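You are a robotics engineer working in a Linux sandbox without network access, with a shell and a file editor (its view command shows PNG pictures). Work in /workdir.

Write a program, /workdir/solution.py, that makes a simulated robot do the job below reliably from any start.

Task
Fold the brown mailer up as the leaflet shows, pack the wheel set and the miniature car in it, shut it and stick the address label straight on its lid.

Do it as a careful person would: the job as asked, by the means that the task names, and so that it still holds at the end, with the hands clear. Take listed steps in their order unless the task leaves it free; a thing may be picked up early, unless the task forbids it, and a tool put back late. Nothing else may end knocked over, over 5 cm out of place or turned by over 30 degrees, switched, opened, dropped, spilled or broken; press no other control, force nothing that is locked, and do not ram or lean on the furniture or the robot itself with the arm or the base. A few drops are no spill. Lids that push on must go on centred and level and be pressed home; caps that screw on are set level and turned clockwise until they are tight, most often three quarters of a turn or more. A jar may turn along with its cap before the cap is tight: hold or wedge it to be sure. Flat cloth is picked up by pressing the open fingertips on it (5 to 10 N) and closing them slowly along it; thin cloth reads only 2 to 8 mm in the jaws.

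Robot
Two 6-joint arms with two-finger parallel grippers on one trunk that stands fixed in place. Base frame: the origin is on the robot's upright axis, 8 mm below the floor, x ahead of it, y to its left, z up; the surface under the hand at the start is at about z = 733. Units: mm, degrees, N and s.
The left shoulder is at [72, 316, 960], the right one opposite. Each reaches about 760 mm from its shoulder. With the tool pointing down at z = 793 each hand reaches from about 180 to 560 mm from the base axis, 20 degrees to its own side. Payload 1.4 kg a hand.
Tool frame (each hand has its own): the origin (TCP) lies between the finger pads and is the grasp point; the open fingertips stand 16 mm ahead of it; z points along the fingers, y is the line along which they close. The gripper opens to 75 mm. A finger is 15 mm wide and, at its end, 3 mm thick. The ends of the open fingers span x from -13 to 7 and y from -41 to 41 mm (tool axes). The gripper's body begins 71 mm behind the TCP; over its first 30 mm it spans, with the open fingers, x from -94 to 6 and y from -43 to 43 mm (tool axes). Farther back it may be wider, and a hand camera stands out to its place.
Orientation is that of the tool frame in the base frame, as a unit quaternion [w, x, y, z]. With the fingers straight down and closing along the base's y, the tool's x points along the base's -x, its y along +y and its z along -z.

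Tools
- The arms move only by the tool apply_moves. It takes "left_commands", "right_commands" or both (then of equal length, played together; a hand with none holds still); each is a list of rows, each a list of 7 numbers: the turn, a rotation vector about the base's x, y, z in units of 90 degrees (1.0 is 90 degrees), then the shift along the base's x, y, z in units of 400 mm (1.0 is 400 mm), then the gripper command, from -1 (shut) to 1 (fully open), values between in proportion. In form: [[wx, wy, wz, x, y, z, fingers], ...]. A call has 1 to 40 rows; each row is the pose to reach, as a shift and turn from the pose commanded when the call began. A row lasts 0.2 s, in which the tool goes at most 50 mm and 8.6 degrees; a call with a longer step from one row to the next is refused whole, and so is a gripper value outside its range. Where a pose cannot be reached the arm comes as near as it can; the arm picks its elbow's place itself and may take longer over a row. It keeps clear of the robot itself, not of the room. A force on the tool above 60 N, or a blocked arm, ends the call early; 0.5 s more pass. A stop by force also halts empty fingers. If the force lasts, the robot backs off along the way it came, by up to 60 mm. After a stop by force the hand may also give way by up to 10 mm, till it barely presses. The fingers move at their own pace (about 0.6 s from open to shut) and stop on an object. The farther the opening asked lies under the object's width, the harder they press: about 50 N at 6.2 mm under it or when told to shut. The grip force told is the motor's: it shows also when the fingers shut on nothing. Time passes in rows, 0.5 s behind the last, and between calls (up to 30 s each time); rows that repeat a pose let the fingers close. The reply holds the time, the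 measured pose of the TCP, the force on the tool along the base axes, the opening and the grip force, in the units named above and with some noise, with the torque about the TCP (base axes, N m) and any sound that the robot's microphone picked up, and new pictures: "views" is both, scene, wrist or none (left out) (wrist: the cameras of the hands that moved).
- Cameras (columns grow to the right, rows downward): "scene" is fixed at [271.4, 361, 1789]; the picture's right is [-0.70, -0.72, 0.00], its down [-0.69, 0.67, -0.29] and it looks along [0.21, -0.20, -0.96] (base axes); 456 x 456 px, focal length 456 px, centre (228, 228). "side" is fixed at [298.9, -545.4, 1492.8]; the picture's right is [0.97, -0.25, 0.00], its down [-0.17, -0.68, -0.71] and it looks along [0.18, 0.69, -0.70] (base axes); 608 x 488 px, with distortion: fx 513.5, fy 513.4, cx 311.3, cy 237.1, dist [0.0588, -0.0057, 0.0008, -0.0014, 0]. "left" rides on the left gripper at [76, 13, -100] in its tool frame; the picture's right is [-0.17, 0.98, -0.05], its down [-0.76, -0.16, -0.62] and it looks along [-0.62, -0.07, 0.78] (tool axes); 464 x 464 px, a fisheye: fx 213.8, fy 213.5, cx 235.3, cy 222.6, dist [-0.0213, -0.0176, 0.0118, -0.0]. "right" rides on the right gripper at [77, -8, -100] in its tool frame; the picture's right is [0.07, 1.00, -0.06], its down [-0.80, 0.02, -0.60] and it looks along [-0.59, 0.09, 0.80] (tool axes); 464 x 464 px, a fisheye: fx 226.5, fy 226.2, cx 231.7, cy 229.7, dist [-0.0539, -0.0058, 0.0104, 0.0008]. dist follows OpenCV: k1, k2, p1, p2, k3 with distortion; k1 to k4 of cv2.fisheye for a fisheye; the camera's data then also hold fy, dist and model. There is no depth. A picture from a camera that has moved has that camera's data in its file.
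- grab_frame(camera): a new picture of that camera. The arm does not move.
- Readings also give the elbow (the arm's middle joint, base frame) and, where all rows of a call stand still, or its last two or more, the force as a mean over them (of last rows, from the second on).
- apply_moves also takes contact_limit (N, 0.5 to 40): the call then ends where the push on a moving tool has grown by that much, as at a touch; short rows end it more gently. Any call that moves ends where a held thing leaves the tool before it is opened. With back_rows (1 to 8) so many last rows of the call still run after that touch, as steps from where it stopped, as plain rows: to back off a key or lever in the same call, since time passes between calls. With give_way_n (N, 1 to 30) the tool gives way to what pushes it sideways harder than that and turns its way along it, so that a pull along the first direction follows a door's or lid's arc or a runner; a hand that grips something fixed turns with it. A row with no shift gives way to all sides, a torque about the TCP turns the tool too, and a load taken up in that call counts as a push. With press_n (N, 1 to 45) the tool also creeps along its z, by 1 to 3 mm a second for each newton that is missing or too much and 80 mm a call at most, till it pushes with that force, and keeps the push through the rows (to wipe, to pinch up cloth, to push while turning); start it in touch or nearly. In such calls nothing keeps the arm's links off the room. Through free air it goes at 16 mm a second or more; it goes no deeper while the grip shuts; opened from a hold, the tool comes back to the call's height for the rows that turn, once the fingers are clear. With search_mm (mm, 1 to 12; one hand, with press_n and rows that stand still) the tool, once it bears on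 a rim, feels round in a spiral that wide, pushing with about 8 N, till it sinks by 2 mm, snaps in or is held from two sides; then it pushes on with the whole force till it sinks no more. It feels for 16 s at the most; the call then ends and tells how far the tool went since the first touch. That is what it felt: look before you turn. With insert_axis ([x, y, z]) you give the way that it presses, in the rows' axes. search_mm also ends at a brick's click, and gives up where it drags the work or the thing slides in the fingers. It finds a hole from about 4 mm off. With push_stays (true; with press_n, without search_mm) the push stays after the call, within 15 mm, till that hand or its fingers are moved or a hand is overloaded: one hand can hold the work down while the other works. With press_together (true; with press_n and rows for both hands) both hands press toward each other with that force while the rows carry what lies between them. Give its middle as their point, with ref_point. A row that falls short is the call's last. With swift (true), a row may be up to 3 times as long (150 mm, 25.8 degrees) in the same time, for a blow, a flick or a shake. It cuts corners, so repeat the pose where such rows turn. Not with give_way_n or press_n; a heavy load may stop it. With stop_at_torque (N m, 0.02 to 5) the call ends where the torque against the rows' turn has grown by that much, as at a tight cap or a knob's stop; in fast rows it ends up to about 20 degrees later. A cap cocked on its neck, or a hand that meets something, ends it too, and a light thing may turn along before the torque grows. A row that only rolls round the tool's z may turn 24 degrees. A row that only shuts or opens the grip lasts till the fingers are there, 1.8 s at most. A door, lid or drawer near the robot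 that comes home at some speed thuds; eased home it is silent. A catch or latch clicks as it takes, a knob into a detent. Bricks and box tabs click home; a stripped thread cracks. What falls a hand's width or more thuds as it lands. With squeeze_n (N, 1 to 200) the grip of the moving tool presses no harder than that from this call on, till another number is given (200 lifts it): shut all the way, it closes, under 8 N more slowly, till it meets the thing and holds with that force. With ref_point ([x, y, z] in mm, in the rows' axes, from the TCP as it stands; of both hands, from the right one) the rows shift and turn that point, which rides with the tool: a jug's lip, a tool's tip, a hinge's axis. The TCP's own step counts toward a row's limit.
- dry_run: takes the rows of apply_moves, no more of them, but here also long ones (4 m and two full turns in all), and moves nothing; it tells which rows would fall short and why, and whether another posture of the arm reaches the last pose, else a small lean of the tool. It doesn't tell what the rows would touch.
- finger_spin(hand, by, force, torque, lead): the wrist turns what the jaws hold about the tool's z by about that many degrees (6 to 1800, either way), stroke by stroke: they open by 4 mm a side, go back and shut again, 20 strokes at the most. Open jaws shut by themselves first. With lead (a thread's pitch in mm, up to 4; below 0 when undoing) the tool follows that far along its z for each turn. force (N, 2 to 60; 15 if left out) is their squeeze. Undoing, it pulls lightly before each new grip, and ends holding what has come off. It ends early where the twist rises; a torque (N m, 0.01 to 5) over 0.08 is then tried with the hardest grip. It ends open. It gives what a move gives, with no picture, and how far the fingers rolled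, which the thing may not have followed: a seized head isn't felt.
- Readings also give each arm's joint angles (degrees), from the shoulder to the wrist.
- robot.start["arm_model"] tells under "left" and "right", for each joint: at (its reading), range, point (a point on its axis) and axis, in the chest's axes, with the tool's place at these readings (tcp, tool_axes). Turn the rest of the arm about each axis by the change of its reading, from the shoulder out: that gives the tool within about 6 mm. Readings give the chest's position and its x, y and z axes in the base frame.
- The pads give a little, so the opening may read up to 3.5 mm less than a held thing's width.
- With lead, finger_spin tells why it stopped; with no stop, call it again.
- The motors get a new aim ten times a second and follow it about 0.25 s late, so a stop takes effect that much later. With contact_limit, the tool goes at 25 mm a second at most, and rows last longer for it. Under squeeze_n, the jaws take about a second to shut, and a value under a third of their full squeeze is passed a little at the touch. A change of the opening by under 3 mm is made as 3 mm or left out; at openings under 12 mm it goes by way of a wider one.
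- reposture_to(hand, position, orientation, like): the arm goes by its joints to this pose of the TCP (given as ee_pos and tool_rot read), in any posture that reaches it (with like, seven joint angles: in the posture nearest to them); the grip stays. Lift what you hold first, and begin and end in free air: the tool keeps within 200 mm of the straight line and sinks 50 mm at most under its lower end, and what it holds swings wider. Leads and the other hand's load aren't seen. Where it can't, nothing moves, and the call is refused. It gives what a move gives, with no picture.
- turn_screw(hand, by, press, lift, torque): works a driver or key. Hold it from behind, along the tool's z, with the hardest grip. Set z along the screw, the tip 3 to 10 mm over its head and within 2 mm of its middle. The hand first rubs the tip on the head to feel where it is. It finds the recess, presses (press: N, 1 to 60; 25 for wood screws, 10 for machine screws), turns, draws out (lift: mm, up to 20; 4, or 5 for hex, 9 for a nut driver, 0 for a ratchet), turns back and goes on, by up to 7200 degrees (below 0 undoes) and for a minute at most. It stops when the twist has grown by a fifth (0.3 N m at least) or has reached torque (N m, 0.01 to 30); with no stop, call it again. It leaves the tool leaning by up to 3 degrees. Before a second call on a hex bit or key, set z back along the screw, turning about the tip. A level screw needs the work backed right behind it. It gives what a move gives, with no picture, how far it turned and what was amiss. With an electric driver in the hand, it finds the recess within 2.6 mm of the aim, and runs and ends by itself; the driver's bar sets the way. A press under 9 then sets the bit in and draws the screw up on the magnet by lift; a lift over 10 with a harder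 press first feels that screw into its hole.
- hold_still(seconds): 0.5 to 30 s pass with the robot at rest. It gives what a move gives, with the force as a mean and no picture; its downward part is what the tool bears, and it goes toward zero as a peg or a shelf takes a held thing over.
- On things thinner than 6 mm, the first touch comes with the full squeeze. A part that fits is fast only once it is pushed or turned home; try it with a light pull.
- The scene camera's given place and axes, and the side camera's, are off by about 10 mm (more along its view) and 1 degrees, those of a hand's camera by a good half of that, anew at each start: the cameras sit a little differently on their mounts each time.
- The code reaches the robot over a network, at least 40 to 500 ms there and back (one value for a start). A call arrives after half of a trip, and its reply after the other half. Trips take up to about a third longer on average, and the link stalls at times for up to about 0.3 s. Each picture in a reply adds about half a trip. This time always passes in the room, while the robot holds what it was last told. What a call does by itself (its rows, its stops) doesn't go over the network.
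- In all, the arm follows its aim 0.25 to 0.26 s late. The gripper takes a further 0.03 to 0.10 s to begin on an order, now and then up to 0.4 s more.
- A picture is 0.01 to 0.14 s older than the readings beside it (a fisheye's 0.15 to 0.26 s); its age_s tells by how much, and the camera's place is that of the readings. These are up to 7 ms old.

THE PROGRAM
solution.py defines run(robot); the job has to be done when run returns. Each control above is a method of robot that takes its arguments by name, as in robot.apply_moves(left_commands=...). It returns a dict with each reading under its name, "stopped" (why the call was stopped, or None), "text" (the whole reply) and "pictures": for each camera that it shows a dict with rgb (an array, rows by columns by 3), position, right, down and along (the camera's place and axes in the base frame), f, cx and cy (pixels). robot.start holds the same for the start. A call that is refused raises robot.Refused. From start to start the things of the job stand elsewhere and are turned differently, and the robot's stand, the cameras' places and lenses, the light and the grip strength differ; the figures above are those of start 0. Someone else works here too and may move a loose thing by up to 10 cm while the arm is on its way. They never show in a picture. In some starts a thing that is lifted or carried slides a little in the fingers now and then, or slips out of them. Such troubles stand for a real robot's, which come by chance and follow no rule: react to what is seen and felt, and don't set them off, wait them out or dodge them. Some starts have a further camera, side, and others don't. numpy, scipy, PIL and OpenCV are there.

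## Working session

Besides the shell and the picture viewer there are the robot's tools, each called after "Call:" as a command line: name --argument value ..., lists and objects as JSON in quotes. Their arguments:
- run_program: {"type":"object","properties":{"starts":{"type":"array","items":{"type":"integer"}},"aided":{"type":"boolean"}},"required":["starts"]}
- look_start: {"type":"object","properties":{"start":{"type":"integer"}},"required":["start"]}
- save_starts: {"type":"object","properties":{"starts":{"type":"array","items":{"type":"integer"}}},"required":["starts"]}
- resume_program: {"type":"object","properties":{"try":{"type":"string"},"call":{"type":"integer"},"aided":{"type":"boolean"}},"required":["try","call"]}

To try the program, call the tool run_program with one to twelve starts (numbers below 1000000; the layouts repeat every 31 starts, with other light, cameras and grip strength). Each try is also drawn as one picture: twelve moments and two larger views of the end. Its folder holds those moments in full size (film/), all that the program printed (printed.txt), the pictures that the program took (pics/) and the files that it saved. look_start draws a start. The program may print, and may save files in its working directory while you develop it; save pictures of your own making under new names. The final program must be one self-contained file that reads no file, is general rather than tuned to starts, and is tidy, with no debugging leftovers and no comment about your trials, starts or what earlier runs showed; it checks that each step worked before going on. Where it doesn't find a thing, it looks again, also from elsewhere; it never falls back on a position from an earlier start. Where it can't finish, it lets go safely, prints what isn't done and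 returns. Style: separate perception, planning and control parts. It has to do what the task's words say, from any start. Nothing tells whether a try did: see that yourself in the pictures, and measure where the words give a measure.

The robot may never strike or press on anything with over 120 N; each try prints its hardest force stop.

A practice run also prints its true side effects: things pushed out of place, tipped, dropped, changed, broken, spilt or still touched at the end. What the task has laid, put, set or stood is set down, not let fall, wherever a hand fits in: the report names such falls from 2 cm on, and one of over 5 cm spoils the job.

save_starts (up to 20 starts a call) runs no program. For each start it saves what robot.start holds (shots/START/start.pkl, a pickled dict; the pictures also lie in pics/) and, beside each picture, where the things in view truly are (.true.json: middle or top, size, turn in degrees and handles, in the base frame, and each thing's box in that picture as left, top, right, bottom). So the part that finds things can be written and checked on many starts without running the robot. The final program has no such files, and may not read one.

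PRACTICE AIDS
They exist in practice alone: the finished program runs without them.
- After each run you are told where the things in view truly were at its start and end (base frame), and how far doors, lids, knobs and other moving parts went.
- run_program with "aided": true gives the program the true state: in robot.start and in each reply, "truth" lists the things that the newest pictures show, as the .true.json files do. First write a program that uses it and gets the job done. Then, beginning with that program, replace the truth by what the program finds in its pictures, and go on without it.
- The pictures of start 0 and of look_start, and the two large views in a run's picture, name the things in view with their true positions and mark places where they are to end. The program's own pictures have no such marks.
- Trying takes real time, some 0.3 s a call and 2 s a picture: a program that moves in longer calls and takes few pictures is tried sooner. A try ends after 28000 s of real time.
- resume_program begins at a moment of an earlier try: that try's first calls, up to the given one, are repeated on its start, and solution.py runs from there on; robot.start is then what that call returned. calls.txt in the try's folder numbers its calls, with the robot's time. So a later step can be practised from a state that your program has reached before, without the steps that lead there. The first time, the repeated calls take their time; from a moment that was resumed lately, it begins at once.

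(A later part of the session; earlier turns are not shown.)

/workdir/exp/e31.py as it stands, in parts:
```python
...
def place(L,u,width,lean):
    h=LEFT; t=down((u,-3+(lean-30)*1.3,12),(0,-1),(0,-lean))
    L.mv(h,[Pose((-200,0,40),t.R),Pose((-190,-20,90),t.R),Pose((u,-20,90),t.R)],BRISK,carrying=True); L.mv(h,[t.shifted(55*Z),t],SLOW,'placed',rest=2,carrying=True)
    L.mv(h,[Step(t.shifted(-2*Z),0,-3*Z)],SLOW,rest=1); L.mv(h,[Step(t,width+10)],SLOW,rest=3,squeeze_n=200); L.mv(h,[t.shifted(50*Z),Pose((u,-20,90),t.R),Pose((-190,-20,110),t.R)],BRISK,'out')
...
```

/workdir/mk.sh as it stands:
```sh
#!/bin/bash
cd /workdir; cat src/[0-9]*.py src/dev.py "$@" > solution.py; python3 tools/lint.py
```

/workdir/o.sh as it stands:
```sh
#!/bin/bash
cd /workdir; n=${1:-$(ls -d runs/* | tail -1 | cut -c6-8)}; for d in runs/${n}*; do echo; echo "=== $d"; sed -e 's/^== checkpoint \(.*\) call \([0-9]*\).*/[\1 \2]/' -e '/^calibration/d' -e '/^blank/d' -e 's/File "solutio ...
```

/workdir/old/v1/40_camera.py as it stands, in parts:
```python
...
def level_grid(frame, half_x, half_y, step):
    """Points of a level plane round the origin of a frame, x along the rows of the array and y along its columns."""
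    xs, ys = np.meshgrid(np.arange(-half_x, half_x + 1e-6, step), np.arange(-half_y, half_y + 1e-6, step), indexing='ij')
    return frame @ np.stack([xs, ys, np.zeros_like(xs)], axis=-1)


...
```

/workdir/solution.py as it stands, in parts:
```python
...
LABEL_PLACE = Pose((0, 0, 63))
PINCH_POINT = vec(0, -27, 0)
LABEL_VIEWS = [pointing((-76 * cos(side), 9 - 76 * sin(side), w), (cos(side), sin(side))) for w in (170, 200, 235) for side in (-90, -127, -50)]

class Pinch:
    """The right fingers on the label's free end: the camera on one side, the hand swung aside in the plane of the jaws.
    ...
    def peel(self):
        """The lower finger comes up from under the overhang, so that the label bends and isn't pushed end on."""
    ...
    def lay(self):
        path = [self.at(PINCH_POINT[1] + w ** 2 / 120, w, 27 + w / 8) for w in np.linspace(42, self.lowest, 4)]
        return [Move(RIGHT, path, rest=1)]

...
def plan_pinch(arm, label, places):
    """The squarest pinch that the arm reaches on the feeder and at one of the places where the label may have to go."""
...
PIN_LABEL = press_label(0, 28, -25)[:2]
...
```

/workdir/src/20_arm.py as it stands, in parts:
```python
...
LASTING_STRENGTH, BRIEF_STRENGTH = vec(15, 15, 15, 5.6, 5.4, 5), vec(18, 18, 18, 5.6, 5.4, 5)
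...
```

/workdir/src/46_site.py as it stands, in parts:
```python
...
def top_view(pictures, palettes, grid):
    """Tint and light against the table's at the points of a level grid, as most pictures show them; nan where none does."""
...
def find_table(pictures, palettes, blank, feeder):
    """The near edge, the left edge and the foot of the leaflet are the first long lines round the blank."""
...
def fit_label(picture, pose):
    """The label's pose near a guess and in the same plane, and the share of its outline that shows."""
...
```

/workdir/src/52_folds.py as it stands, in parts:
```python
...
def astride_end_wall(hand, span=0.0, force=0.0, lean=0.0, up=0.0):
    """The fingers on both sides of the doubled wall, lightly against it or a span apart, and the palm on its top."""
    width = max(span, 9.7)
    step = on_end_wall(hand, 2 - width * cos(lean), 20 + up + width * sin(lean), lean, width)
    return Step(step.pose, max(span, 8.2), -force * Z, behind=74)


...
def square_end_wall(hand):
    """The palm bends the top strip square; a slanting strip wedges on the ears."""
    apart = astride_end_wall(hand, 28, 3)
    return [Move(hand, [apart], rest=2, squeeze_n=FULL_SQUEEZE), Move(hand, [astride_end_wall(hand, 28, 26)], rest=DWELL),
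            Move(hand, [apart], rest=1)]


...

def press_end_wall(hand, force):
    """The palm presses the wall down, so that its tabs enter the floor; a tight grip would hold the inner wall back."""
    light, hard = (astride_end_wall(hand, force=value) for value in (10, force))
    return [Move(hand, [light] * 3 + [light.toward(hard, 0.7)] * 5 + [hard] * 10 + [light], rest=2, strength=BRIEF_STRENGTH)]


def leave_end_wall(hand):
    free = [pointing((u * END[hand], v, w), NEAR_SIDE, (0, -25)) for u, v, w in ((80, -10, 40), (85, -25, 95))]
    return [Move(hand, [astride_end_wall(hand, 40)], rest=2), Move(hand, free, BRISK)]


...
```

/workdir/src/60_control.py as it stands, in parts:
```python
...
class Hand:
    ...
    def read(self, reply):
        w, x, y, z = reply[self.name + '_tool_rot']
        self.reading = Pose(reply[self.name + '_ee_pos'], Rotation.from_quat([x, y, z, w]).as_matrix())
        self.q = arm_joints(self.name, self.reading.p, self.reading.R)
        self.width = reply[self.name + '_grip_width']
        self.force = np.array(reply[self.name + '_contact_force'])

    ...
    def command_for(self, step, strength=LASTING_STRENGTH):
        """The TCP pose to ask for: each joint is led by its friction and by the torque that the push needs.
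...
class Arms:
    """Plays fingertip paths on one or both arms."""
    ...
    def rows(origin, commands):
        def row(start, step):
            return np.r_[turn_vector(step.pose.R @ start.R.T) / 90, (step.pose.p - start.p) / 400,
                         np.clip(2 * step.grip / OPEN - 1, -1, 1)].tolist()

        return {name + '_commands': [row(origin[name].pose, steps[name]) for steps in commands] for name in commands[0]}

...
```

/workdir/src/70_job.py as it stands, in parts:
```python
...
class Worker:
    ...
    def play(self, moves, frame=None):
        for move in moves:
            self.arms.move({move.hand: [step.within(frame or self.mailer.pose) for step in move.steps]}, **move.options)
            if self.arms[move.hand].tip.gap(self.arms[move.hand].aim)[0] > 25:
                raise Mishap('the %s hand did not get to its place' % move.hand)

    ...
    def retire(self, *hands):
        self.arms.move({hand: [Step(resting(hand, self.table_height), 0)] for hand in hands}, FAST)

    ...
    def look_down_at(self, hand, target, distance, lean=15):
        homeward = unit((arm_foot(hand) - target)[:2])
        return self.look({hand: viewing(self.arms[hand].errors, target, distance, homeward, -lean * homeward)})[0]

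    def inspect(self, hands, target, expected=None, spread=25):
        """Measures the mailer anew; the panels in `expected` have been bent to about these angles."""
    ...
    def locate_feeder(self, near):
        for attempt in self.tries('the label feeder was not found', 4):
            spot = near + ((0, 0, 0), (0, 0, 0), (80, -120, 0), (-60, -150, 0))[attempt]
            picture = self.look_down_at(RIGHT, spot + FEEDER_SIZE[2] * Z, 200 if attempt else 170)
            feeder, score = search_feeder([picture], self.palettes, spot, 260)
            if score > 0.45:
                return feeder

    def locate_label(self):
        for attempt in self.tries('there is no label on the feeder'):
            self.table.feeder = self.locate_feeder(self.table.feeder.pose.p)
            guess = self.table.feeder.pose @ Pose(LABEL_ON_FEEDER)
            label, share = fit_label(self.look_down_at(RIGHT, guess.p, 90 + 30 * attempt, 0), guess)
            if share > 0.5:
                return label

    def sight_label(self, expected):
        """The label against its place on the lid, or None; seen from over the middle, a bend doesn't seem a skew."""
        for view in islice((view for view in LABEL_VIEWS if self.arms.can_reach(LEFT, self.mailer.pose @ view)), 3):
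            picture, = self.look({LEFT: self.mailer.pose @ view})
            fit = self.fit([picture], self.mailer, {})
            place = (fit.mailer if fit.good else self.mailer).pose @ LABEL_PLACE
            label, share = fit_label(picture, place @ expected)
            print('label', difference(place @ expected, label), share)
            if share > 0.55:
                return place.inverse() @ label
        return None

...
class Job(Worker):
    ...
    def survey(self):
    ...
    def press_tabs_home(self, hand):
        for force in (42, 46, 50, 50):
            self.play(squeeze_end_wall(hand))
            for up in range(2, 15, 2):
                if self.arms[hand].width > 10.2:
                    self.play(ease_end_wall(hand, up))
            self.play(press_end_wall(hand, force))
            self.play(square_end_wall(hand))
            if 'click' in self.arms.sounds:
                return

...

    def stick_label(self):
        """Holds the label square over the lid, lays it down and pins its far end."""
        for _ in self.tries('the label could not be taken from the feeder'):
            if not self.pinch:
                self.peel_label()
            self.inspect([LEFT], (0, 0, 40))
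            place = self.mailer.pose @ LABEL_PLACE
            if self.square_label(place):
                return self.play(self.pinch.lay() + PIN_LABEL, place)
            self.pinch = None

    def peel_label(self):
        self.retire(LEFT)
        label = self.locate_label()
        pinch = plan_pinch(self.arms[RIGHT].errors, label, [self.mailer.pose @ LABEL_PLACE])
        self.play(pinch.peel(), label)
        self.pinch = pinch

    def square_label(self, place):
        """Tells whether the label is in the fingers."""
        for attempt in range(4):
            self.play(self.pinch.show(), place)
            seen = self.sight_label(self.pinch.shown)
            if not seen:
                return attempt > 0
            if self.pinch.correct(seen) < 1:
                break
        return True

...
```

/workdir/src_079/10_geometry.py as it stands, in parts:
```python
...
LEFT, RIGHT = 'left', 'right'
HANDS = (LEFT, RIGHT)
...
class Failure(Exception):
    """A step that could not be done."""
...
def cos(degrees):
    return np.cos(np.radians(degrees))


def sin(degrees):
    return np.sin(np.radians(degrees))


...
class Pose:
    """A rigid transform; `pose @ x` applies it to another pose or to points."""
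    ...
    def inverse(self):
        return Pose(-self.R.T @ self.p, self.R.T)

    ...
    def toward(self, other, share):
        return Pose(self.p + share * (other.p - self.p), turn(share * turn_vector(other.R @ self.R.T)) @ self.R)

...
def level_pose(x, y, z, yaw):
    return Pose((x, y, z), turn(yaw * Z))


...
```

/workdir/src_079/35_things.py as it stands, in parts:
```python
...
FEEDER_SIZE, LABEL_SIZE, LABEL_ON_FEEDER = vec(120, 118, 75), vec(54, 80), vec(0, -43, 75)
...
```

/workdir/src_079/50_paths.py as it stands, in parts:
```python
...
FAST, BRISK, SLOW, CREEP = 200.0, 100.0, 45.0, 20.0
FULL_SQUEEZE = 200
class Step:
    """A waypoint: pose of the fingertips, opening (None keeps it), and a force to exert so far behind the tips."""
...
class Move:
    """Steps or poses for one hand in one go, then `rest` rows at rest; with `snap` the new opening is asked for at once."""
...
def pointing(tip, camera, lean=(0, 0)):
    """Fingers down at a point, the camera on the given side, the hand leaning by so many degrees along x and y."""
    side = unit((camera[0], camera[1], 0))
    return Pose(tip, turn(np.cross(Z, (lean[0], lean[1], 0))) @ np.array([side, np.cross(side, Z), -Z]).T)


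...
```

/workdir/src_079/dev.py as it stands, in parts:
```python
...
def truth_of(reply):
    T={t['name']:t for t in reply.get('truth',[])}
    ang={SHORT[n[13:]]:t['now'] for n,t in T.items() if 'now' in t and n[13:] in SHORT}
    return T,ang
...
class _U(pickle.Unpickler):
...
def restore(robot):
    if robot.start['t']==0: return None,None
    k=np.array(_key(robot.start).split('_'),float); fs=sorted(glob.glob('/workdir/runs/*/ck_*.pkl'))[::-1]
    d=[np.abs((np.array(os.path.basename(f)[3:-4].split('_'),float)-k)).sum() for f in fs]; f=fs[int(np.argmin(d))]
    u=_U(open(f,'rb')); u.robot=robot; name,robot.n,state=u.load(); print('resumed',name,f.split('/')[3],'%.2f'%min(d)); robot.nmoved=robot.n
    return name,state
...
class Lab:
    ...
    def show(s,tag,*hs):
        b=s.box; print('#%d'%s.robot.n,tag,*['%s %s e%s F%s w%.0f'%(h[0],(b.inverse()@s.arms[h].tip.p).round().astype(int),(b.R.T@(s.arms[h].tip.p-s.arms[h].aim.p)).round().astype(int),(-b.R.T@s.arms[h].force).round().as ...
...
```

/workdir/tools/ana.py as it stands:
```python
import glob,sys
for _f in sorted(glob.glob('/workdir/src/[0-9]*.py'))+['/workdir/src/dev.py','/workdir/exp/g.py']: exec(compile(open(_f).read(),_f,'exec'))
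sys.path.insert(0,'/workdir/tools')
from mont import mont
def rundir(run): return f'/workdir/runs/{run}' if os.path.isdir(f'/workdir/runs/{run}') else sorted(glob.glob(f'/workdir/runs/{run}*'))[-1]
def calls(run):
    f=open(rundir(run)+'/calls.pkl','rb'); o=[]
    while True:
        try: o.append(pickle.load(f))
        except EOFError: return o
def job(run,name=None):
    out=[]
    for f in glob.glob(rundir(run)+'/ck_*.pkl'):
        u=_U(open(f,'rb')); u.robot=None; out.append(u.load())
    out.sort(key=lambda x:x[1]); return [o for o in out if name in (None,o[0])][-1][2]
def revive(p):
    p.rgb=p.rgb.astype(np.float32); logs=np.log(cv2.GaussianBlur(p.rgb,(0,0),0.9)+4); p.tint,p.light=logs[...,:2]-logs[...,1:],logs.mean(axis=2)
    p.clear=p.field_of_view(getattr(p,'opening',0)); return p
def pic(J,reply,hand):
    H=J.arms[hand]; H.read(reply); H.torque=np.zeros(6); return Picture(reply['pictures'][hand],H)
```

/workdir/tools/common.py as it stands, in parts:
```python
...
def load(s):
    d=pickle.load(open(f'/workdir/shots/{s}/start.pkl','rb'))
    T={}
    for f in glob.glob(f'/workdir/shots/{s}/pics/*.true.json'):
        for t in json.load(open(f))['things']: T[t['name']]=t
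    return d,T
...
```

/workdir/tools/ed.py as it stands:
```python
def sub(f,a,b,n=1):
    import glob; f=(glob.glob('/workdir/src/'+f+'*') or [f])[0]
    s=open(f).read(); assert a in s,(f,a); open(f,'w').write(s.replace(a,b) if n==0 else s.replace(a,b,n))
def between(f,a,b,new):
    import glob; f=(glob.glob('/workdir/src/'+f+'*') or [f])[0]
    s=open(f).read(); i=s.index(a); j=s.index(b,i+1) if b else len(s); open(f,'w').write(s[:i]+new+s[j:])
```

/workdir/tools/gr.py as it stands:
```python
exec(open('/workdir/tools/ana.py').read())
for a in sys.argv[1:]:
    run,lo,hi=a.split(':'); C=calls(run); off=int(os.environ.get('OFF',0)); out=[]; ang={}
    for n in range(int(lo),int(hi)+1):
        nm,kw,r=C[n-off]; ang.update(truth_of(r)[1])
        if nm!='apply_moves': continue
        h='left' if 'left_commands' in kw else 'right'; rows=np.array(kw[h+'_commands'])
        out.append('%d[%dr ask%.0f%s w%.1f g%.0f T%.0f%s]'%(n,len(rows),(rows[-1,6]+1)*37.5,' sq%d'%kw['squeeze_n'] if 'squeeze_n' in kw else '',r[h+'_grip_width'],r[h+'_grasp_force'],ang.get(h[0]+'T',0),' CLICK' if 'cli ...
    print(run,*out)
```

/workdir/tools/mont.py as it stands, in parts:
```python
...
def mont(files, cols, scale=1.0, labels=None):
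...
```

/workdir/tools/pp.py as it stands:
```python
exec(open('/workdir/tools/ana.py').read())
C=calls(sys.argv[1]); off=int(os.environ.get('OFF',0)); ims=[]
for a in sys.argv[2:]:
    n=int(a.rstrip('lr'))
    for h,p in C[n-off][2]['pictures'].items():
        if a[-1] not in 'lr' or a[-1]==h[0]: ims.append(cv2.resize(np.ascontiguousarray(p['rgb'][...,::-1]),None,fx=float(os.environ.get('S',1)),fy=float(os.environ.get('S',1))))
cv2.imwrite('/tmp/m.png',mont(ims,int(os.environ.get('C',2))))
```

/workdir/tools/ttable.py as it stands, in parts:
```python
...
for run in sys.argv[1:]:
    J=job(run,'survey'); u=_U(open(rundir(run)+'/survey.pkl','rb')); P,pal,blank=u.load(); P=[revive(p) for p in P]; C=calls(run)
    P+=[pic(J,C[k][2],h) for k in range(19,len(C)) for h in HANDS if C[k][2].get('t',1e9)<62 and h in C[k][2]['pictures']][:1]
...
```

Call:
resume_program --try "086_start67" --call 204 --aided true

```text
start 67: the program ran to its end; ended at 722 s after 73 calls; force stops 0; side effects: swap box left side is still touched; swap box left inner is still touched; picture: runs/087_start67/film.png
truly, at the start (base frame, mm): brown mailer middle [388.0, 44.0, 722.0], turned -102.0 degrees; wheel set middle [570.0, 194.0, 730.0], turned -36.0 degrees; brown mailer inside top [392.0, 44.0, 723.0], turned -102.0 degrees; miniature car middle [314.0, 295.0, 730.0], turned -91.0 degrees; address label middle [550.0, -240.0, 796.0], turned -88.0 degrees; brown mailer left front ear middle [329.0, 168.0, 722.0], turned to -0.0 degrees (shut 90.0, open 0.0); brown mailer right front ear middle [284.0, -45.0, 722.0], turned to -0.0 degrees (shut 90.0, open 0.0); brown mailer front wall middle [305.0, 62.0, 722.0], turned to 0.0 degrees (shut 90.0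, open 0.0); brown mailer left outer wall middle [413.0, 162.0, 722.0], turned to -0.0 degrees (shut 90.0, open 0.0); brown mailer right wall top middle [356.0, -107.0, 722.0], turned to 0.0 degrees (shut 90.0, open 0.0); brown mailer right outer wall middle [363.0, -73.0, 722.0], turned to -0.0 degrees (shut 90.0, open 0.0); brown mailer right inner wall middle [349.0, -141.0, 722.0], turned to 0.0 degrees (shut 90.0, open 0.0); brown mailer left wall top middle [420.0, 196.0, 722.0], turned to 0.0 degrees (shut 90.0, open 0.0); brown mailer left inner wall middle [427.0, 229.0, 722.0], turned to 0.0 degrees (shut 90.0, open 0.0); brown mailer right back ear middle [447.0, -79.0, 722.0], turned to 0.0 degrees (shut 90.0, open 0.0); brown mailer left back ear middle [492.0, 133.0, 722.0], turned to 0.0 degrees (shut 90.0, open 0.0)
truly, at the end (base frame, mm): brown mailer middle [409.0, 109.0, 722.0], turned -80.0 degrees; wheel set middle [293.0, -145.0, 730.0], turned -64.0 degrees; brown mailer inside top [413.0, 109.0, 723.0], turned -80.0 degrees; miniature car middle [563.0, 358.0, 730.0], turned 7.0 degrees; address label middle [550.0, -240.0, 796.0], turned -88.0 degrees; brown mailer left inner wall middle [394.0, 189.0, 754.0], turned to 89.7 degrees (shut 90.0, open 0.0); brown mailer left outer wall middle [393.0, 195.0, 754.0], turned to 90.2 degrees (shut 90.0, open 0.0); brown mailer left wall top middle [394.0, 192.0, 785.0], turned to 90.8 degrees (shut 90.0, open 0.0); brown mailer left front ear middle [364.0, 187.0, 752.0], turned to 89.7 degrees (shut 90.0, open 0.0); brown mailer left back ear middle [424.0, 198.0, 752.0], turned to 89.7 degrees (shut 90.0, open 0.0); brown mailer front wall middle [356.0, 99.0, 753.0], turned to 89.4 degrees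 (shut 90.0, open 0.0); brown mailer left lid wing middle [448.0, 217.0, 837.0], turned to 0.1 degrees (shut 90.0, open 0.0); brown mailer back wall middle [462.0, 118.0, 754.0], turned to 89.3 degrees (shut 90.0, open 0.0); brown mailer lid middle [466.0, 119.0, 837.0], turned to -3.6 degrees (shut 90.0, open 0.0); brown mailer right inner wall middle [423.0, 28.0, 754.0], turned to 88.6 degrees (shut 90.0, open 0.0); brown mailer right wall top middle [424.0, 25.0, 785.0], turned to 90.7 degrees (shut 90.0, open 0.0)
truly, parts that move: brown mailer left front ear turns from 90 (shut) to 0 (open) degrees: -0 at the start, -27.9 to 172 on the way, 89.7 at the end; brown mailer right front ear turns from 90 (shut) to 0 (open) degrees: -0 at the start, -27.9 to 172 on the way, 89.5 at the end; brown mailer front wall turns from 90 (shut) to 0 (open) degrees: 0 at the start, 0 to 147.1 on the way, 89.4 at the end; brown mailer left outer wall turns from 90 (shut) to 0 (open) degrees: -0 at the start, -0.1 to 91 on the way, 90.2 at the end; brown mailer right wall top turns from 90 (shut) to 0 (open) degrees: 0 at the start, 0 to 98.2 on the way, 90.7 at the end; brown mailer right outer wall turns from 90 (shut) to 0 (open) degrees: -0 at the start, -0.1 to 90.6 on the way, 89.6 at the end; brown mailer right inner wall turns from 90 (shut) to 0 (open) degrees: 0 at the start, -0.2 to 109.9 on the way, 88.6 at the end; brown mailer left wall top turns from 90 (shut) to 0 (open) degrees: 0 at the start, 0 to 92.2 on the way, 90.8 at the end
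```

```bash
cd /workdir && ./o.sh; OFF=204 python3 tools/gr.py 087_start67:213:228 087_start67:266:277; python3 - <<'E'
exec(open('/workdir/tools/ana.py').read())
J=job('086_start72'); C=calls('086_start72')
print(J.mailer.pose.p,J.mailer.pose.yaw)
for n in (429,430):
  r=C[n][2]
  for h in HANDS:
    H=J.arms[h]; H.read(r); t=J.mailer.pose.inverse()@H.reading; print(n,h,t.p,'z',t.R[:,2],'x',t.R[:,0],H.q)
p=plan_pinch(J.arms[RIGHT].errors,J.table.feeder.pose@Pose(LABEL_ON_FEEDER),[J.mailer.pose@LABEL_PLACE]); print(vars(p))
E
```

```text
=== runs/087_start67
resumed fold_left_ears 086_start67 0.60
#217 heard: click, click
[left_wall 221]
 #231 l[-90 -100 102] e[-1 -1 -1] F[-2 -1 1] w40 moved[-96 -31 10] t0
 #244 r[173 0 28] e[-6 -2 -6] F[-4 3 -30] w63 rT=4 rI=41 moved[-5 3 0] t0
[right_ears 263]
#271 heard: click, click
 #273 r[76 30 20] e[1 -9 -10] F[1 0 -26] w28 
[right_wall 277]087_start67 213[12r ask28 w27.3 g0 T91] 214[7r ask8 sq10 w8.8 g31 T70] 215[33r ask8 w8.6 g31 T73] 216[4r ask28 sq200 w27.7 g0 T78] 217[30r ask28 w27.7 g0 T92 CLICK] 218[6r ask28 w27.7 g0 T92] 219[3r ask40 w39.9 g0 T91] 220[7r ask40 w39.9 g0 T91] 221[7r ask0 w0.0 g38 T91] 222[5r ask0 sq200 w0.0 g40 T-0] 223[5r ask0 w0.0 g40 T-0] 224[13r ask0 w0.0 g40 T-0] 225[16r ask40 w39.9 g0 T91] 226[6r ask40 w39.9 g0 T91] 227[4r ask0 sq200 w2.3 g52 T91] 228[1r ask0 w2.3 g52 T91]
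087_start67 266[40r ask54 w54.2 g1 T50] 267[12r ask28 w27.3 g1 T98] 268[7r ask8 sq10 w22.1 g7 T88] 269[4r ask8 sq16 w12.0 g11 T69] 270[4r ask8 sq24 w9.0 g10 T70] 271[33r ask8 w9.2 g11 T90 CLICK] 272[4r ask28 sq200 w28.1 g0 T90] 273[30r ask28 w27.9 g0 T92] 274[6r ask28 w28.1 g1 T92] 275[3r ask40 w40.1 g0 T91] 276[7r ask40 w40.1 g0 T91] 277[7r ask0 w0.0 g37 T91]
[414.2  89.2 718.7] -90.8770915707685
429 left [-105.4  -54.4  229.1] z [ 0.5  0.3 -0.8] x [ 0.1 -1.  -0.3] [  4.9   2.  114.1  44.2  64.1   8.6]
429 right [410.3  97.3 179.7] z [ 0.5  0.7 -0.5] x [ 0.8 -0.6  0. ] [ 16.   25.6 118.7  -8.5 135.8 -54.1]
430 left [-105.5  -54.3  229.1] z [ 0.5  0.3 -0.8] x [ 0.1 -1.  -0.3] [  4.8   2.  114.   44.2  64.1   8.6]
430 right [-15.1 -33.6 138.8] z [ 0.1  0.8 -0.5] x [ 1.  -0.2 -0. ] [ 68.3  58.9  63.8  38.4 146.9 -20.7]
{'tilt': 32, 'lowest': 15.0, 'awkwardness': 17.333333333333332, 'hold': <__main__.Pose object at 0x7f233a01f110>}
```

```bash
cd /workdir && cat tools/plan.py; python3 - <<'E'
exec(open('/workdir/tools/ed.py').read())
between('52_','def press_end_wall','def leave_end_wall','''def loosen_on_end_wall(hand):
    return [Move(hand, [astride_end_wall(hand, span, 3)], rest=3, snap=True, squeeze_n=FULL_SQUEEZE) for span in (12.5, 0)]


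def press_end_wall(hand, force):
    """The palm presses the wall down, so that its tabs enter the floor; the fingers only guide it, and at last let it slide."""
    light, hard, free = astride_end_wall(hand, 0, 10), astride_end_wall(hand, 0, force), astride_end_wall(hand, 12.5, force)
    path = [light] * 3 + [light.toward(hard, 0.7)] * 4 + [hard] * 8 + [free] * 6 + [astride_end_wall(hand, 12.5, 10)]
    return [Move(hand, path, rest=2, strength=BRIEF_STRENGTH)]


''')
sub('70_','''            self.play(press_end_wall(hand, force))
            self.play(square_end_wall(hand))
''','''            if self.arms[hand].squeeze > 14:
                self.play(loosen_on_end_wall(hand))
            self.play(press_end_wall(hand, force) + square_end_wall(hand))
''')
sub('60_',"self.width = reply[self.name + '_grip_width']","self.width, self.squeeze = reply[self.name + '_grip_width'], reply[self.name + '_grasp_force']")
E
timeout 550 python3 tools/plan.py $(seq 0 30) 2>&1 | cut -c1-220
```

```text
exec(open('/workdir/tools/ana.py').read())
Ls=pickle.load(open('/workdir/layouts.pkl','rb'))
for s,t in {16:(307,434,727,-9),0:(178,550,735,12),7:(221,576,720,12),4:(224,448,719,0),26:(205,596,717,14),13:(280,560,731,9),1:(130,600,725,13),15:(230,620,725,10),23:(215,540,725,-1),18:(290,520,725,2),19:(215,450,725,-2)}.items(): Ls[s]['t']=t
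old=Pinch.__init__
def ini(s,*a): old(s,*a); s.a=a
Pinch.__init__=ini
def setup(s):
    L=Ls[s]; goods={n:Block(level_pose(*g[0]),g[1]) for n,g in L['goods'].items()}; T=level_pose(*L['t']); T.p[2]=L['b'][2]
    T=T@Pose((0,max(0,*[(T.inverse()@g.pose.p)[1]+70 for g in goods.values()]),0))
    return level_pose(*L['b']),Table(T,465,Block(level_pose(*L['f']),FEEDER_SIZE)),goods
for s in map(int,sys.argv[1:]):
    b,tb,goods=setup(s); t=time.time(); pin=plan_pinch(ArmErrors(RIGHT),tb.feeder.pose@Pose(LABEL_ON_FEEDER),[level_pose(x, y, b.p[2], yaw) @ LABEL_PLACE for x, y, yaw in ((430, 80, FACING), (460, 140, FACING + 10))]); loads=workloads(pin); S=plan_stations(loads,tb); t1=time.time()
    K=plan_strokes(b,S['long walls'],tb); tips=[(h,c.step(h,p,0).pose) for c,r in K for p in r for h in HANDS]
    print(s,pin.a,*['%.0f'%(loads[n].cost(p,tb)) for n,p in S.items()],'|',[(len(k[1]),int(max(abs(n[1]) for n in k[0].nooks.values()))) for k in K],'room %.0f'%min([tb.clearance(p@FLAT_OUTLINE).min() for k in K for p in k[1]]),
      'res %.0f mar %.0f clr %.0f'%(min(ArmErrors(h).reserves(p).min() for h,p in tips),min(tb.margin(p.p) for h,p in tips),min(tb.clearance(p@np.vstack([gripper_hull(0),CAMERA_HULL])).min() for h,p in tips)),'%.0fs'%(time.time()-t1))
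0 (1, 0, 32) 4 0 8 4 3 | [(17, 53), (3, 115)] room 42 res 8 mar 27 clr 45 3s
1 (1, 0, 32) 23 0 11 2 3 | [(15, 53), (10, 210)] room 27 res 0 mar 16 clr 27 3s
2 (-1, -20, 32) 3 0 12 5 7 | [(10, 53), (14, 53)] room 22 res 7 mar 18 clr 57 3s
3 (1, 0, 32) 1 0 2 0 3 | [(5, 210)] room 59 res 18 mar -1 clr 78 3s
4 (1, 0, 32) 1 1 0 0 2 | [(13, 53)] room -1 res 10 mar 67 clr 48 3s
5 (1, 0, 32) 1 0 2 2 2 | [(18, 53)] room 19 res 12 mar 56 clr 29 3s
6 (1, 0, 32) 1 0 0 2 3 | [(5, 53)] room 10 res 11 mar 17 clr 82 3s
7 (1, 0, 32) 1 0 0 0 2 | [(14, 210)] room 17 res 9 mar 18 clr 62 3s
8 (1, -10, 32) 1 1 1 0 3 | [(15, 53), (4, 210)] room 63 res 7 mar -12 clr 97 3s
9 (1, 10, 32) 1 0 1 1 3 | [(20, 53), (3, 53)] room 38 res 5 mar 20 clr 90 3s
10 (1, 0, 32) 1 0 0 1 3 | [(11, 53)] room 39 res 12 mar 13 clr 41 3s
11 (1, 0, 32) 1 0 0 0 2 | [(12, 53), (8, 210)] room 27 res 6 mar 31 clr 55 3s
12 (1, 0, 32) 1 1 2 3 3 | [(20, 53)] room 20 res 8 mar 48 clr 42 3s
13 (1, 0, 32) 17 0 14 8 5 | [(17, 210), (5, 210)] room 25 res 8 mar 14 clr 4 3s
14 (-1, -20, 32) 2 0 4 4 7 | [(15, 53)] room 11 res 8 mar 54 clr 33 3s
15 (1, 0, 32) 5 0 9 7 3 | [(11, 210)] room 57 res 8 mar 5 clr 42 3s
16 (-1, -20, 32) 1 1 1 0 6 | [(10, 53), (12, 53)] room 8 res 8 mar 18 clr 26 3s
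17 (1, 0, 32) 3 0 0 0 4 | [(8, 53), (4, 210)] room 82 res 13 mar -11 clr 131 3s
18 (1, 0, 32) 1 0 1 2 3 | [(17, 210)] room 53 res 10 mar 0 clr 44 3s
19 (1, 10, 32) 1 0 1 2 3 | [(15, 53)] room 8 res 8 mar 67 clr 31 3s
20 (1, 0, 32) 1 0 0 1 3 | [(7, 53), (5, 53)] room 65 res 11 mar -13 clr 108 3s
21 (1, 0, 32) 2 0 4 1 3 | [(13, 53), (9, 53)] room -51 res 2 mar 76 clr 37 3s
22 (1, 0, 32) 2 0 4 1 3 | [(22, 53)] room 23 res 9 mar 31 clr 62 3s
23 (1, 10, 40) 1 0 5 3 2 | [(17, 53)] room 19 res -2 mar 34 clr 47 3s
24 (1, 0, 48) 1 0 2 2 3 | [(19, 53), (8, 53)] room 43 res 2 mar 42 clr 63 3s
25 (1, 10, 55) 1 0 0 0 2 | [(18, 53), (3, 210)] room 55 res 7 mar 22 clr 123 3s
26 (1, 0, 32) 2 1 2 2 3 | [(12, 53), (13, 210), (6, 210)] room 33 res 3 mar 21 clr 15 3s
27 (1, 0, 32) 2 0 2 3 3 | [(21, 53)] room 20 res -6 mar 44 clr 49 3s
28 (1, 0, 32) 1 0 2 1 2 | [(22, 53), (8, 210)] room 31 res 7 mar 31 clr 68 3s
29 (-1, -60, 32) 1 0 0 1 2 | [(21, 53)] room 19 res 7 mar 78 clr 51 3s
30 (1, 0, 55) 1 0 0 2 3 | [(7, 53)] room 68 res 10 mar 72 clr 84 3s
```

```bash
cd /workdir && cat > exp/probe2.py <<'E'
@harness
def run(robot):
    name,J=restore(robot); box=J.mailer.pose; place=box@LABEL_PLACE
    def dry(L,R):
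        hs={h:copy(J.arms[h]) for h in HANDS}; origin={h:Step(hs[h].command,0) for h in HANDS}
        try:
            goals=[{LEFT:hs[LEFT].command_for(Step(l,0)),RIGHT:hs[RIGHT].command_for(Step(r,0))} for l,r in zip(L,R)]
            t=robot.dry_run(**Arms.rows(origin,goals))['text']
        except Exception as e: return 'E'
        m=re.search(r'\(row (\d+).*?short by ([\d.]+)',t)
        return '%s:%.0f'%(m[1],float(m[2])) if m else '.'
    wait=box@pointing((-230,60,190),(1,-1))
    for a in ((1,0,32),(1,10,32),(1,20,32),(1,10,55),(1,0,48),(-1,-20,32),(-1,-60,32)):
        p=Pinch(*a); show=place@p.show()[0].steps[0].pose; lay=place@p.lay()[0].steps[-1].pose; r0=J.arms[RIGHT].aim
        out=[]
        for w in (170,235):
            out+=['|']+[dry([wait,wait,box@pointing((-76*cos(s),9-76*sin(s),w),(cos(s),sin(s)))],[r0,show,show]) for s in (-90,-50,-20,10)]
        out+=['| pin']+[dry([wait,wait,place@pointing((0,28,0),(cos(s),sin(s)),(l,0))],[r0,lay,lay]) for s,l in ((-90,-25),(-45,-25),(0,-25),(-45,-45),(0,-45))]
        print(a,*out)
E
./mk.sh exp/g.py exp/probe2.py
```

```text
(no output)
```

Call:
resume_program --try "086_start72" --call 419

```text
start 72: the program ran to its end; ended at 1146 s after 91 calls; force stops 0; side effects: none; picture: runs/088_start72/film.png
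truly, at the start (base frame, mm): brown mailer middle [396.0, -80.0, 716.0], turned -57.0 degrees; wheel set middle [470.0, 171.0, 724.0], turned 60.0 degrees; brown mailer inside top [400.0, -78.0, 718.0], turned -57.0 degrees; miniature car middle [594.0, 277.0, 725.0], turned -48.0 degrees; address label middle [545.0, -347.0, 790.0], turned -119.0 degrees; brown mailer front wall middle [325.0, -126.0, 716.0], turned to 0.0 degrees (shut 90.0, open 0.0); brown mailer right front ear middle [385.0, -217.0, 716.0], turned to -0.0 degrees (shut 90.0, open 0.0); brown mailer left front ear middle [267.0, -34.0, 716.0], turned to -0.0 degrees (shut 90.0, open 0.0); brown mailer right outer wall middle [461.0, -181.0, 716.0], turned to -0.0 degrees (shut 90.0, open 0.0); brown mailer left outer wall middle [331.0, 21.0, 716.0], turned to -0.0 degrees (shut 90.0, open 0.0); brown mailer right wall top middle [480.0, -211.0, 716.0], turned to 0.0 degrees (shut 90.0, open 0.0); brown mailer left wall top middle [313.0, 50.0, 716.0], turned to -0.0 degrees (shut 90.0, open 0.0); brown mailer back wall middle [468.0, -34.0, 716.0], turned to -0.0 degrees (shut 90.0, open 0.0); brown mailer right inner wall middle [499.0, -239.0, 716.0], turned to 0.0 degrees (shut 90.0, open 0.0); brown mailer left inner wall middle [294.0, 79.0, 716.0], turned to 0.0 degrees (shut 90.0, open 0.0); brown mailer right back ear middle [525.0, -126.0, 716.0], turned to 0.0 degrees (shut 90.0, open 0.0)
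truly, at the end (base frame, mm): brown mailer middle [423.0, 92.0, 716.0], turned -91.0 degrees; wheel set middle [419.0, 74.0, 727.0], turned 179.0 degrees; brown mailer inside top [427.0, 92.0, 718.0], turned -91.0 degrees; miniature car middle [420.0, 127.0, 728.0], turned -1.0 degrees; address label middle [545.0, -347.0, 790.0], turned -119.0 degrees; brown mailer left wall top middle [424.0, 178.0, 780.0], turned to 88.9 degrees (shut 90.0, open 0.0); brown mailer right wall top middle [422.0, 7.0, 780.0], turned to 89.4 degrees (shut 90.0, open 0.0); brown mailer left outer wall middle [424.0, 181.0, 748.0], turned to 89.6 degrees (shut 90.0, open 0.0); brown mailer left lid wing middle [426.0, 168.0, 754.0], turned to 92.6 degrees (shut 90.0, open 0.0); brown mailer right outer wall middle [422.0, 4.0, 748.0], turned to 89.6 degrees (shut 90.0, open 0.0); brown mailer left inner wall middle [424.0, 174.0, 749.0], turned to 90.5 degrees (shut 90.0, open 0.0); brown mailer right lid wing middle [423.0, 17.0, 754.0], turned to 94.8 degrees (shut 90.0, open 0.0); brown mailer left back ear middle [454.0, 177.0, 746.0], turned to 89.5 degrees (shut 90.0, open 0.0); brown mailer right inner wall middle [422.0, 11.0, 749.0], turned to 90.0 degrees (shut 90.0, open 0.0); brown mailer left front ear middle [394.0, 178.0, 747.0], turned to 89.5 degrees (shut 90.0, open 0.0); brown mailer right back ear middle [451.0, 7.0, 746.0], turned to 89.7 degrees (shut 90.0, open 0.0)
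truly, parts that move: brown mailer front wall turns from 90 (shut) to 0 (open) degrees: 0 at the start, 0 to 147.1 on the way, 89.2 at the end; brown mailer right front ear turns from 90 (shut) to 0 (open) degrees: -0 at the start, -27.9 to 172 on the way, 90 at the end; brown mailer left front ear turns from 90 (shut) to 0 (open) degrees: -0 at the start, -27.9 to 172 on the way, 89.5 at the end; brown mailer right outer wall turns from 90 (shut) to 0 (open) degrees: -0 at the start, -0.1 to 90.6 on the way, 89.6 at the end; brown mailer left outer wall turns from 90 (shut) to 0 (open) degrees: -0 at the start, -0.1 to 90.9 on the way, 89.6 at the end; brown mailer right wall top turns from 90 (shut) to 0 (open) degrees: 0 at the start, -0.3 to 98.1 on the way, 89.4 at the end; brown mailer left wall top turns from 90 (shut) to 0 (open) degrees: -0 at the start, -0 to 91.4 on the way, 88.9 at the end; brown mailer back wall turns from 90 (shut) to 0 (open) degrees: -0 at the start, -0 to 149.9 on the way, 91.2 at the end
```

```bash
cd /workdir && ./o.sh
```

```text
=== runs/088_start72
resumed shut 086_start72 0.40
(1, 0, 32) | . . . . | . . . . | pin . . . . .
(1, 10, 32) | 3:6 . . . | . . . . | pin . . . . .
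(1, 20, 32) | 3:33 . . . | . . . . | pin . . . . .
(1, 10, 55) | 3:6 . . . | . . . . | pin . . . . .
(1, 0, 48) | . . . . | . . . . | pin . . . . .
(-1, -20, 32) | . . . . | . . . . | pin . . . . .
(-1, -60, 32) | . . . . | . . . . | pin . . . . .
```

```bash
cd /workdir && python3 - <<'E'
exec(open('/workdir/tools/ed.py').read())
sub('54_',"for side in (-90, -127, -50)]","for side in (-50, -90, -20)]\nBESIDE_LABEL = [Move(LEFT, [Step(pointing((-230, 60, 190), (1, -1)), 0)], FAST)]")
between('70_','    def stick_label','    def square_label','''    def stick_label(self):
        """Holds the label square over the lid, lays it down and pins its far end."""
        for attempt in range(3):
            if attempt or not self.pinch:
                self.peel_label()
            self.inspect([LEFT], (0, 0, 40))
            self.play(BESIDE_LABEL)
            if self.square_label(self.mailer.pose @ LABEL_PLACE):
                break
        self.play(self.pinch.lay() + PIN_LABEL, self.mailer.pose @ LABEL_PLACE)

    def peel_label(self):
        """Takes the label from the feeder, unless it has come off already."""
        self.retire(LEFT)
        label = self.locate_label()
        if label:
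            pinch = plan_pinch(self.arms[RIGHT].errors, label, [self.mailer.pose @ LABEL_PLACE])
            self.play(pinch.peel(), label)
            self.pinch = pinch
        elif not self.pinch:
            raise Failure('there is no label on the feeder')

''')
between('70_','    def locate_label','    def sight_label','''    def locate_label(self):
        """The label on the feeder, or None."""
        for distance in (90, 120, 150):
            if not self.pinch:
                self.table.feeder = self.locate_feeder(self.table.feeder.pose.p)
            guess = self.table.feeder.pose @ Pose(LABEL_ON_FEEDER)
            label, share = fit_label(self.look_down_at(RIGHT, guess.p, distance, 0), guess)
            if share > 0.5:
                return label
        return None

''')
E
./mk.sh exp/g.py; C=3 S=0.8 python3 tools/pp.py 086_start63 $(python3 - <<'E'
exec(open('/workdir/tools/ana.py').read())
C=calls('086_start63')
print(*[n for n in range(21,len(C)) if C[n][2].get('pictures')])
for n in range(17,len(C)):
    t=truth_of(C[n][2])[0].get('wheel set'); print(n,C[n][0],np.round(C[n][2].get('left_ee_pos',0)),C[n][2].get('left_grip_width'),t and (t['centre'],t['yaw']),bool(C[n][2].get('pictures')),file=sys.stderr)
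E
)
```

```text
17 apply_moves [203.  62. 975.] 0.0 ([241.0, 414.0, 734.0], 87.0) True
18 apply_moves [234.  51. 982.] 0.0 ([241.0, 414.0, 734.0], 87.0) True
19 apply_moves [ 338.  455. 1032.] 0.0 ([241.0, 414.0, 734.0], 87.0) True
20 apply_moves [ 338.  455. 1032.] 0.0 ([241.0, 414.0, 734.0], 87.0) True
21 apply_moves [ 339.  455. 1032.] 0.0 ([241.0, 414.0, 734.0], 87.0) False
22 apply_moves [282. 453. 900.] 0.0 ([241.0, 414.0, 734.0], 87.0) True
23 apply_moves [240. 415. 816.] 75.2 ([226.0, 424.0, 734.0], 86.0) False
24 apply_moves [238. 415. 755.] 75.2 ([158.0, 469.0, 734.0], 83.0) False
25 apply_moves [235. 415. 754.] 0.0 ([158.0, 469.0, 734.0], 83.0) False
26 apply_moves [236. 415. 754.] 74.4 ([158.0, 469.0, 734.0], 83.0) False
27 apply_moves [241. 417. 838.] 74.4 ([158.0, 469.0, 734.0], 83.0) False
28 apply_moves [278. 452. 900.] 0.0 ([158.0, 469.0, 734.0], 83.0) True
29 apply_moves [338. 511. 901.] 0.0 ([158.0, 469.0, 734.0], 83.0) True
30 apply_moves [498. 460. 946.] 0.0 ([158.0, 469.0, 734.0], 83.0) True
31 apply_moves [346. 201. 900.] 0.0 ([158.0, 469.0, 734.0], 83.0) True
32 apply_moves [509. 220. 940.] 0.0 ([158.0, 469.0, 734.0], 83.0) True
33 apply_moves [356.  13. 936.] 0.0 ([158.0, 469.0, 734.0], 83.0) True
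```

View /tmp/m.png

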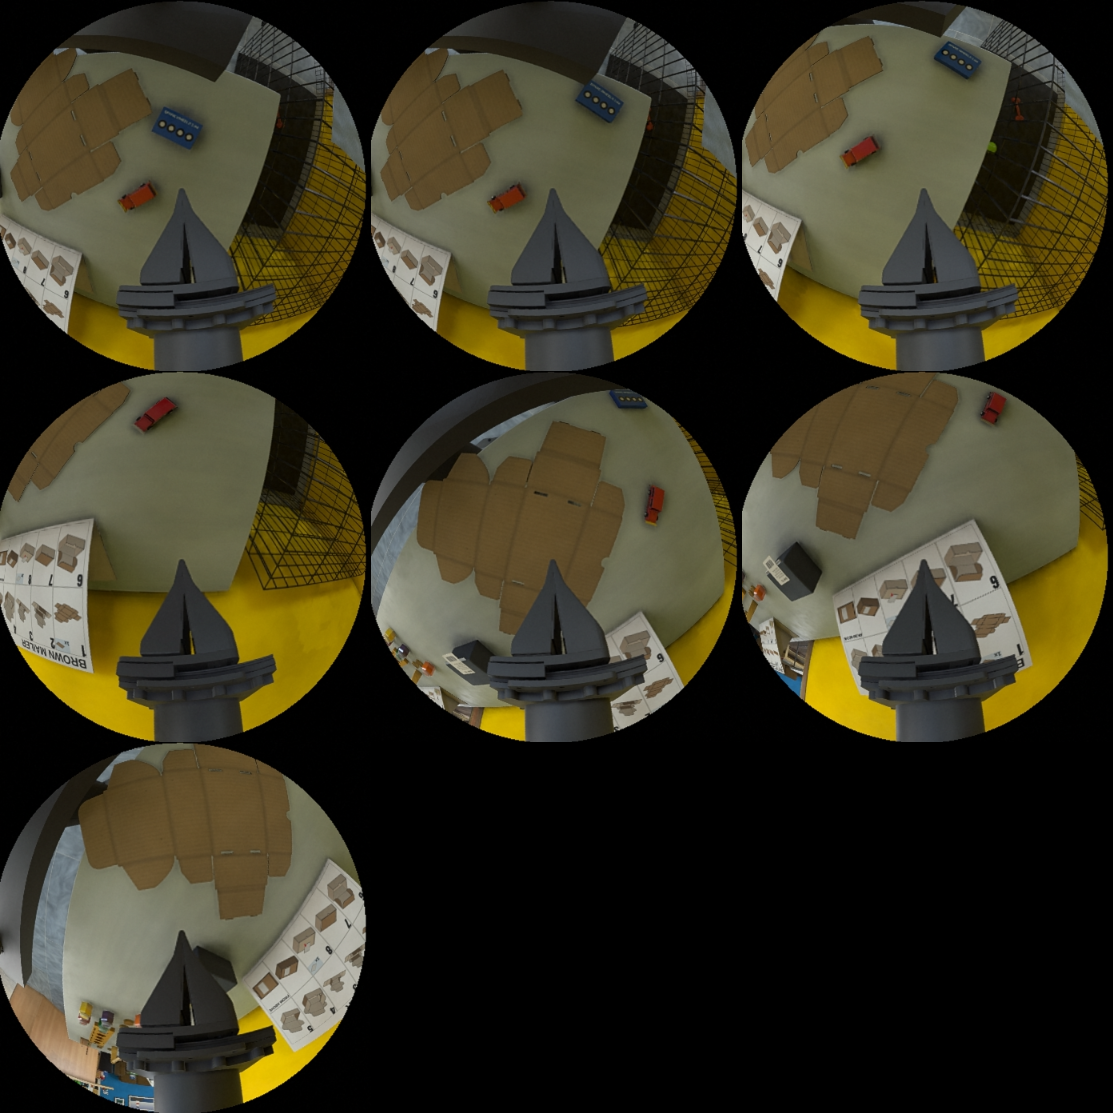

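```bash
cd /workdir && cat src/40_camera.py; cat tools/tfit.py | head -20; ls runs/*/survey.pkl | wc -l; cat > tools/tv.py <<'E'
exec(open('/workdir/tools/ana.py').read())
def survey_pics(run):
    u=_U(open(rundir(run)+'/survey.pkl','rb')); u.robot=None; P,pal,m=u.load(); P=[revive(p) for p in P]; J=job(run,'survey'); C=calls(run)
    n=[k for k in range(1,len(C)) if C[k][2].get('pictures')]; k=next(k for k in n if k>len(P) and 'left' in C[k][2]['pictures'] and C[k][2]['left_ee_pos'][1]>m.pose.p[1]+200 and 'right' in C[k+1][2].get('pictures',{}))
    return P+[pic(J,C[k][2],LEFT)],pal,m,J
if __name__=='__main__':
  ims=[]
  for run in sys.argv[1:]:
    P,pal,m,J=survey_pics(run); t=find_table(P,pal,m,J.table.feeder); st=float(os.environ.get('ST',2.5))
    g=level_grid(level_pose(450,100,m.pose.p[2],0),450,620,st); v=top_view(P,pal,g)
    im=np.nan_to_num(np.clip(128*np.exp(v[...,2:]+np.dstack([-v[...,0]/3-2*v[...,1]/3,-v[...,0]/3+v[...,1]/3,2*v[...,0]/3+v[...,1]/3])),0,255)).astype(np.uint8).copy()
    q=lambda p:(int((p[1]-g[0,0,1])/st),int((p[0]-g[0,0,0])/st))
    cv2.polylines(im,[np.array([q(t.pose@p) for p in ((0,-1200,0),(0,0,0),(t.depth,0,0),(t.depth,-1200,0))])],False,(0,0,255)); im=im[::-1,::-1].copy()
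    cv2.putText(im,run[4:],(3,14),0,.5,(0,255,255)); ims.append(im); print(run,t.pose.p,'%.0f'%t.pose.yaw,t.depth)
  cv2.imwrite('/tmp/m.png',mont(ims,int(os.environ.get('C',2))))
E
python3 tools/tv.py 086_start63 086_start67
```

```text
# =====================================================================================================
# Perception: pictures
# =====================================================================================================

class Posture:
    """The state of an arm at the moment of a picture."""

    def __init__(self, data, hand):
        self.q, self.heading, self.load = hand.loaded_q, hand.heading, gravity_torques(hand.name, hand.loaded_q)
        self.mount = hand.reading.inverse() @ Pose(data['position'], np.array([data['right'], data['down'], data['along']]).T)

    def camera_pose(self, errors):
        return errors.true_tcp(self.q, self.heading, self.load) @ self.mount @ errors.eye


class Picture:
    """A picture of a hand's fisheye camera."""

    def __init__(self, data, hand):
        self.hand, self.posture = hand.name, Posture(data, hand)
        self.pose = self.posture.camera_pose(hand.errors)
        self.focal, self.centre = vec(data['f'], data.get('fy', data['f'])), vec(data['cx'], data['cy']) - 0.5
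        self.distortion = np.r_[data['dist'][::-1], 1]
        self.rgb = np.asarray(data['rgb'], np.float32)
        logs = np.log(cv2.GaussianBlur(self.rgb, (0, 0), 0.9) + 4)
        self.tint, self.light = logs[..., :2] - logs[..., 1:], logs.mean(axis=2)
        self.clear = self.field_of_view(hand.width)

    def field_of_view(self, opening):
        """The pixels inside the lens's circle that the gripper leaves free."""
        field = cv2.circle(np.zeros(self.light.shape, np.uint8), self.centre.astype(int), int(0.47 * len(self.light)), 1, -1)
        hull = gripper_hull(opening + 4)
        for part in (hull[:, 2] >= -55, hull[:, 2] <= -55):
            pixels = self.project(hull[part] + TCP_TO_TIP + 3 * Z, self.posture.mount)
            cv2.fillConvexPoly(field, cv2.convexHull(pixels.astype(np.int32)), 0)
        return field > 0

    def project(self, points, pose=None):
        local = (pose or self.pose).inverse() @ points
        radius = np.linalg.norm(local[..., :2], axis=-1) + 1e-9
        angle = np.minimum(np.arctan2(radius, local[..., 2]), 1.5)
        return local[..., :2] * (angle * np.polyval(self.distortion, angle ** 2) / radius)[..., None] * self.focal + self.centre

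    def at(self, image, points):
        """What an image of this picture's size shows at these points of the room."""
        return sample(image, self.project(points))

    def silhouette(self, rims):
        mask = np.zeros(self.light.shape, np.uint8)
        pixels = np.round(16 * self.project(np.vstack(rims))).astype(np.int32)
        for outline in np.split(pixels, np.cumsum([len(rim) for rim in rims])[:-1]):
            cv2.fillPoly(mask, [outline], 1, shift=4)
        return mask


def sample(image, pixels):
    grid = pixels.astype(np.float32).reshape(len(pixels), -1, 2)
    return cv2.remap(np.asarray(image, np.float32), grid, None, cv2.INTER_LINEAR).reshape(pixels.shape[:-1] + image.shape[2:])


def ramp(values, zero, one):
    return np.clip((values - zero) / (one - zero), 0, 1)


class Palette:
    """The colours of the card and of the table, as one camera shows them."""

    def __init__(self, picture, blank):
        inside = picture.silhouette(blank.rims())
        around = (cv2.dilate(inside, np.ones((41, 41))) > cv2.dilate(inside, np.ones((13, 13)))) & picture.clear
        around &= picture.light > np.median(picture.light[around])
        self.table = np.median(picture.tint[around], axis=0)
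        card = (cv2.erode(inside, np.ones((9, 9))) > 0) & picture.clear
        card &= picture.tint.sum(axis=2) >= min(self.table.sum() + 0.2, picture.tint[card].sum(axis=1).max())
        self.card = np.median(picture.tint[card], axis=0)

    def hues(self, picture):
        """Each pixel's tint as its share of the way from table to card, and as its step aside (yellow over zero)."""
        axis = (self.card - self.table) / np.sum((self.card - self.table) ** 2)
        return (picture.tint - self.table) @ axis, (picture.tint - self.table) @ (-axis[1], axis[0])

    def card_and_ground(self, picture):
        """How surely each pixel shows card, and how surely it shows what lies behind; a gripper is neither."""
        brown, aside = self.hues(picture)
        card = ramp(brown, 0.35, 0.65) * ramp(np.abs(aside) / np.maximum(brown, 1), 0.5, 0.3) * picture.clear
        level = np.percentile(picture.light[card > 0.9], 75) if (card > 0.9).any() else 0
        return card, (1 - card) * ramp(picture.light, level - 0.25, level) * picture.clear

    def table_light(self, picture):
        pale = picture.clear & (np.abs(picture.tint - self.table).max(axis=2) < 0.12)
        return np.percentile(picture.light[pale if pale.sum() > 500 else picture.clear], 50)
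exec(open('/workdir/tools/ana.py').read())
def loadfit(f):
    P,pal,exp,rng,true=_U(open(f,'rb')).load(); return [revive(p) for p in P],pal,exp,rng,true
def draw(p,ms,scale=1.6,im=None):
    im=cv2.resize((p.rgb[...,::-1]*1.3 if im is None else im).clip(0,255).astype(np.uint8),None,fx=scale,fy=scale,interpolation=cv2.INTER_CUBIC)
    for m,c in ms:
        for r in m.rims(): cv2.polylines(im,[((p.project(r)+.5)*scale*16).astype(np.int32)],True,c,1,cv2.LINE_AA,4)
    q=(p.project(np.vstack(ms[0][0].rims()))*scale).astype(int); a=np.maximum(q.min(0)-25,0); b=q.max(0)+25
    return im[a[1]:b[1],a[0]:b[0]]
WRONG=os.environ.get('WRONG'); exec(os.environ.get('P',''))
def one(f):
    P,pal,exp,rng,true=loadfit(f)
    if not true or true.pose.gap(exp.pose)[0]>150: return None
    t=time.time(); F=MailerFit(P,pal,Table(Pose((150,520,727)),900,Block(Pose(),(1,1,1))),exp,rng); d=difference(true.pose,F.mailer.pose)[[0,1,5]]
    e={k:(F.mailer.angles[n],true.angles[n]) for k,n in LONG.items() if n in F.mailer.angles and n in true.angles}
    bad=['%s=%.0f(%.0f)'%(k,*v) for k,v in e.items() if k[1:]!='T' and abs(v[0]-v[1])>(5 if k in ('B','F','lid') else 12 if k[1:] in 'T I be fe' else 7)]
    if WRONG:
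        for dd in ((12,0,0),(0,12,0),(0,0,8),(25,25,10)):
            G=copy(F); G.mailer=Mailer(F.mailer.pose@level_pose(*dd[:2],0,dd[2]),F.mailer.angles); G.good; print('%.2f'%(G.hits/G.shown),end=' ') if G.hits/G.shown>.55 else 0
    return f[5:-4].replace('start','').replace('/fit',''),F.good,100*F.agreement(),100,d,bad,time.time()-t
26
086_start63 [167.  626.1 731.7] 0 456.0
086_start67 [191.  466.3 722. ] 2 480.0
```

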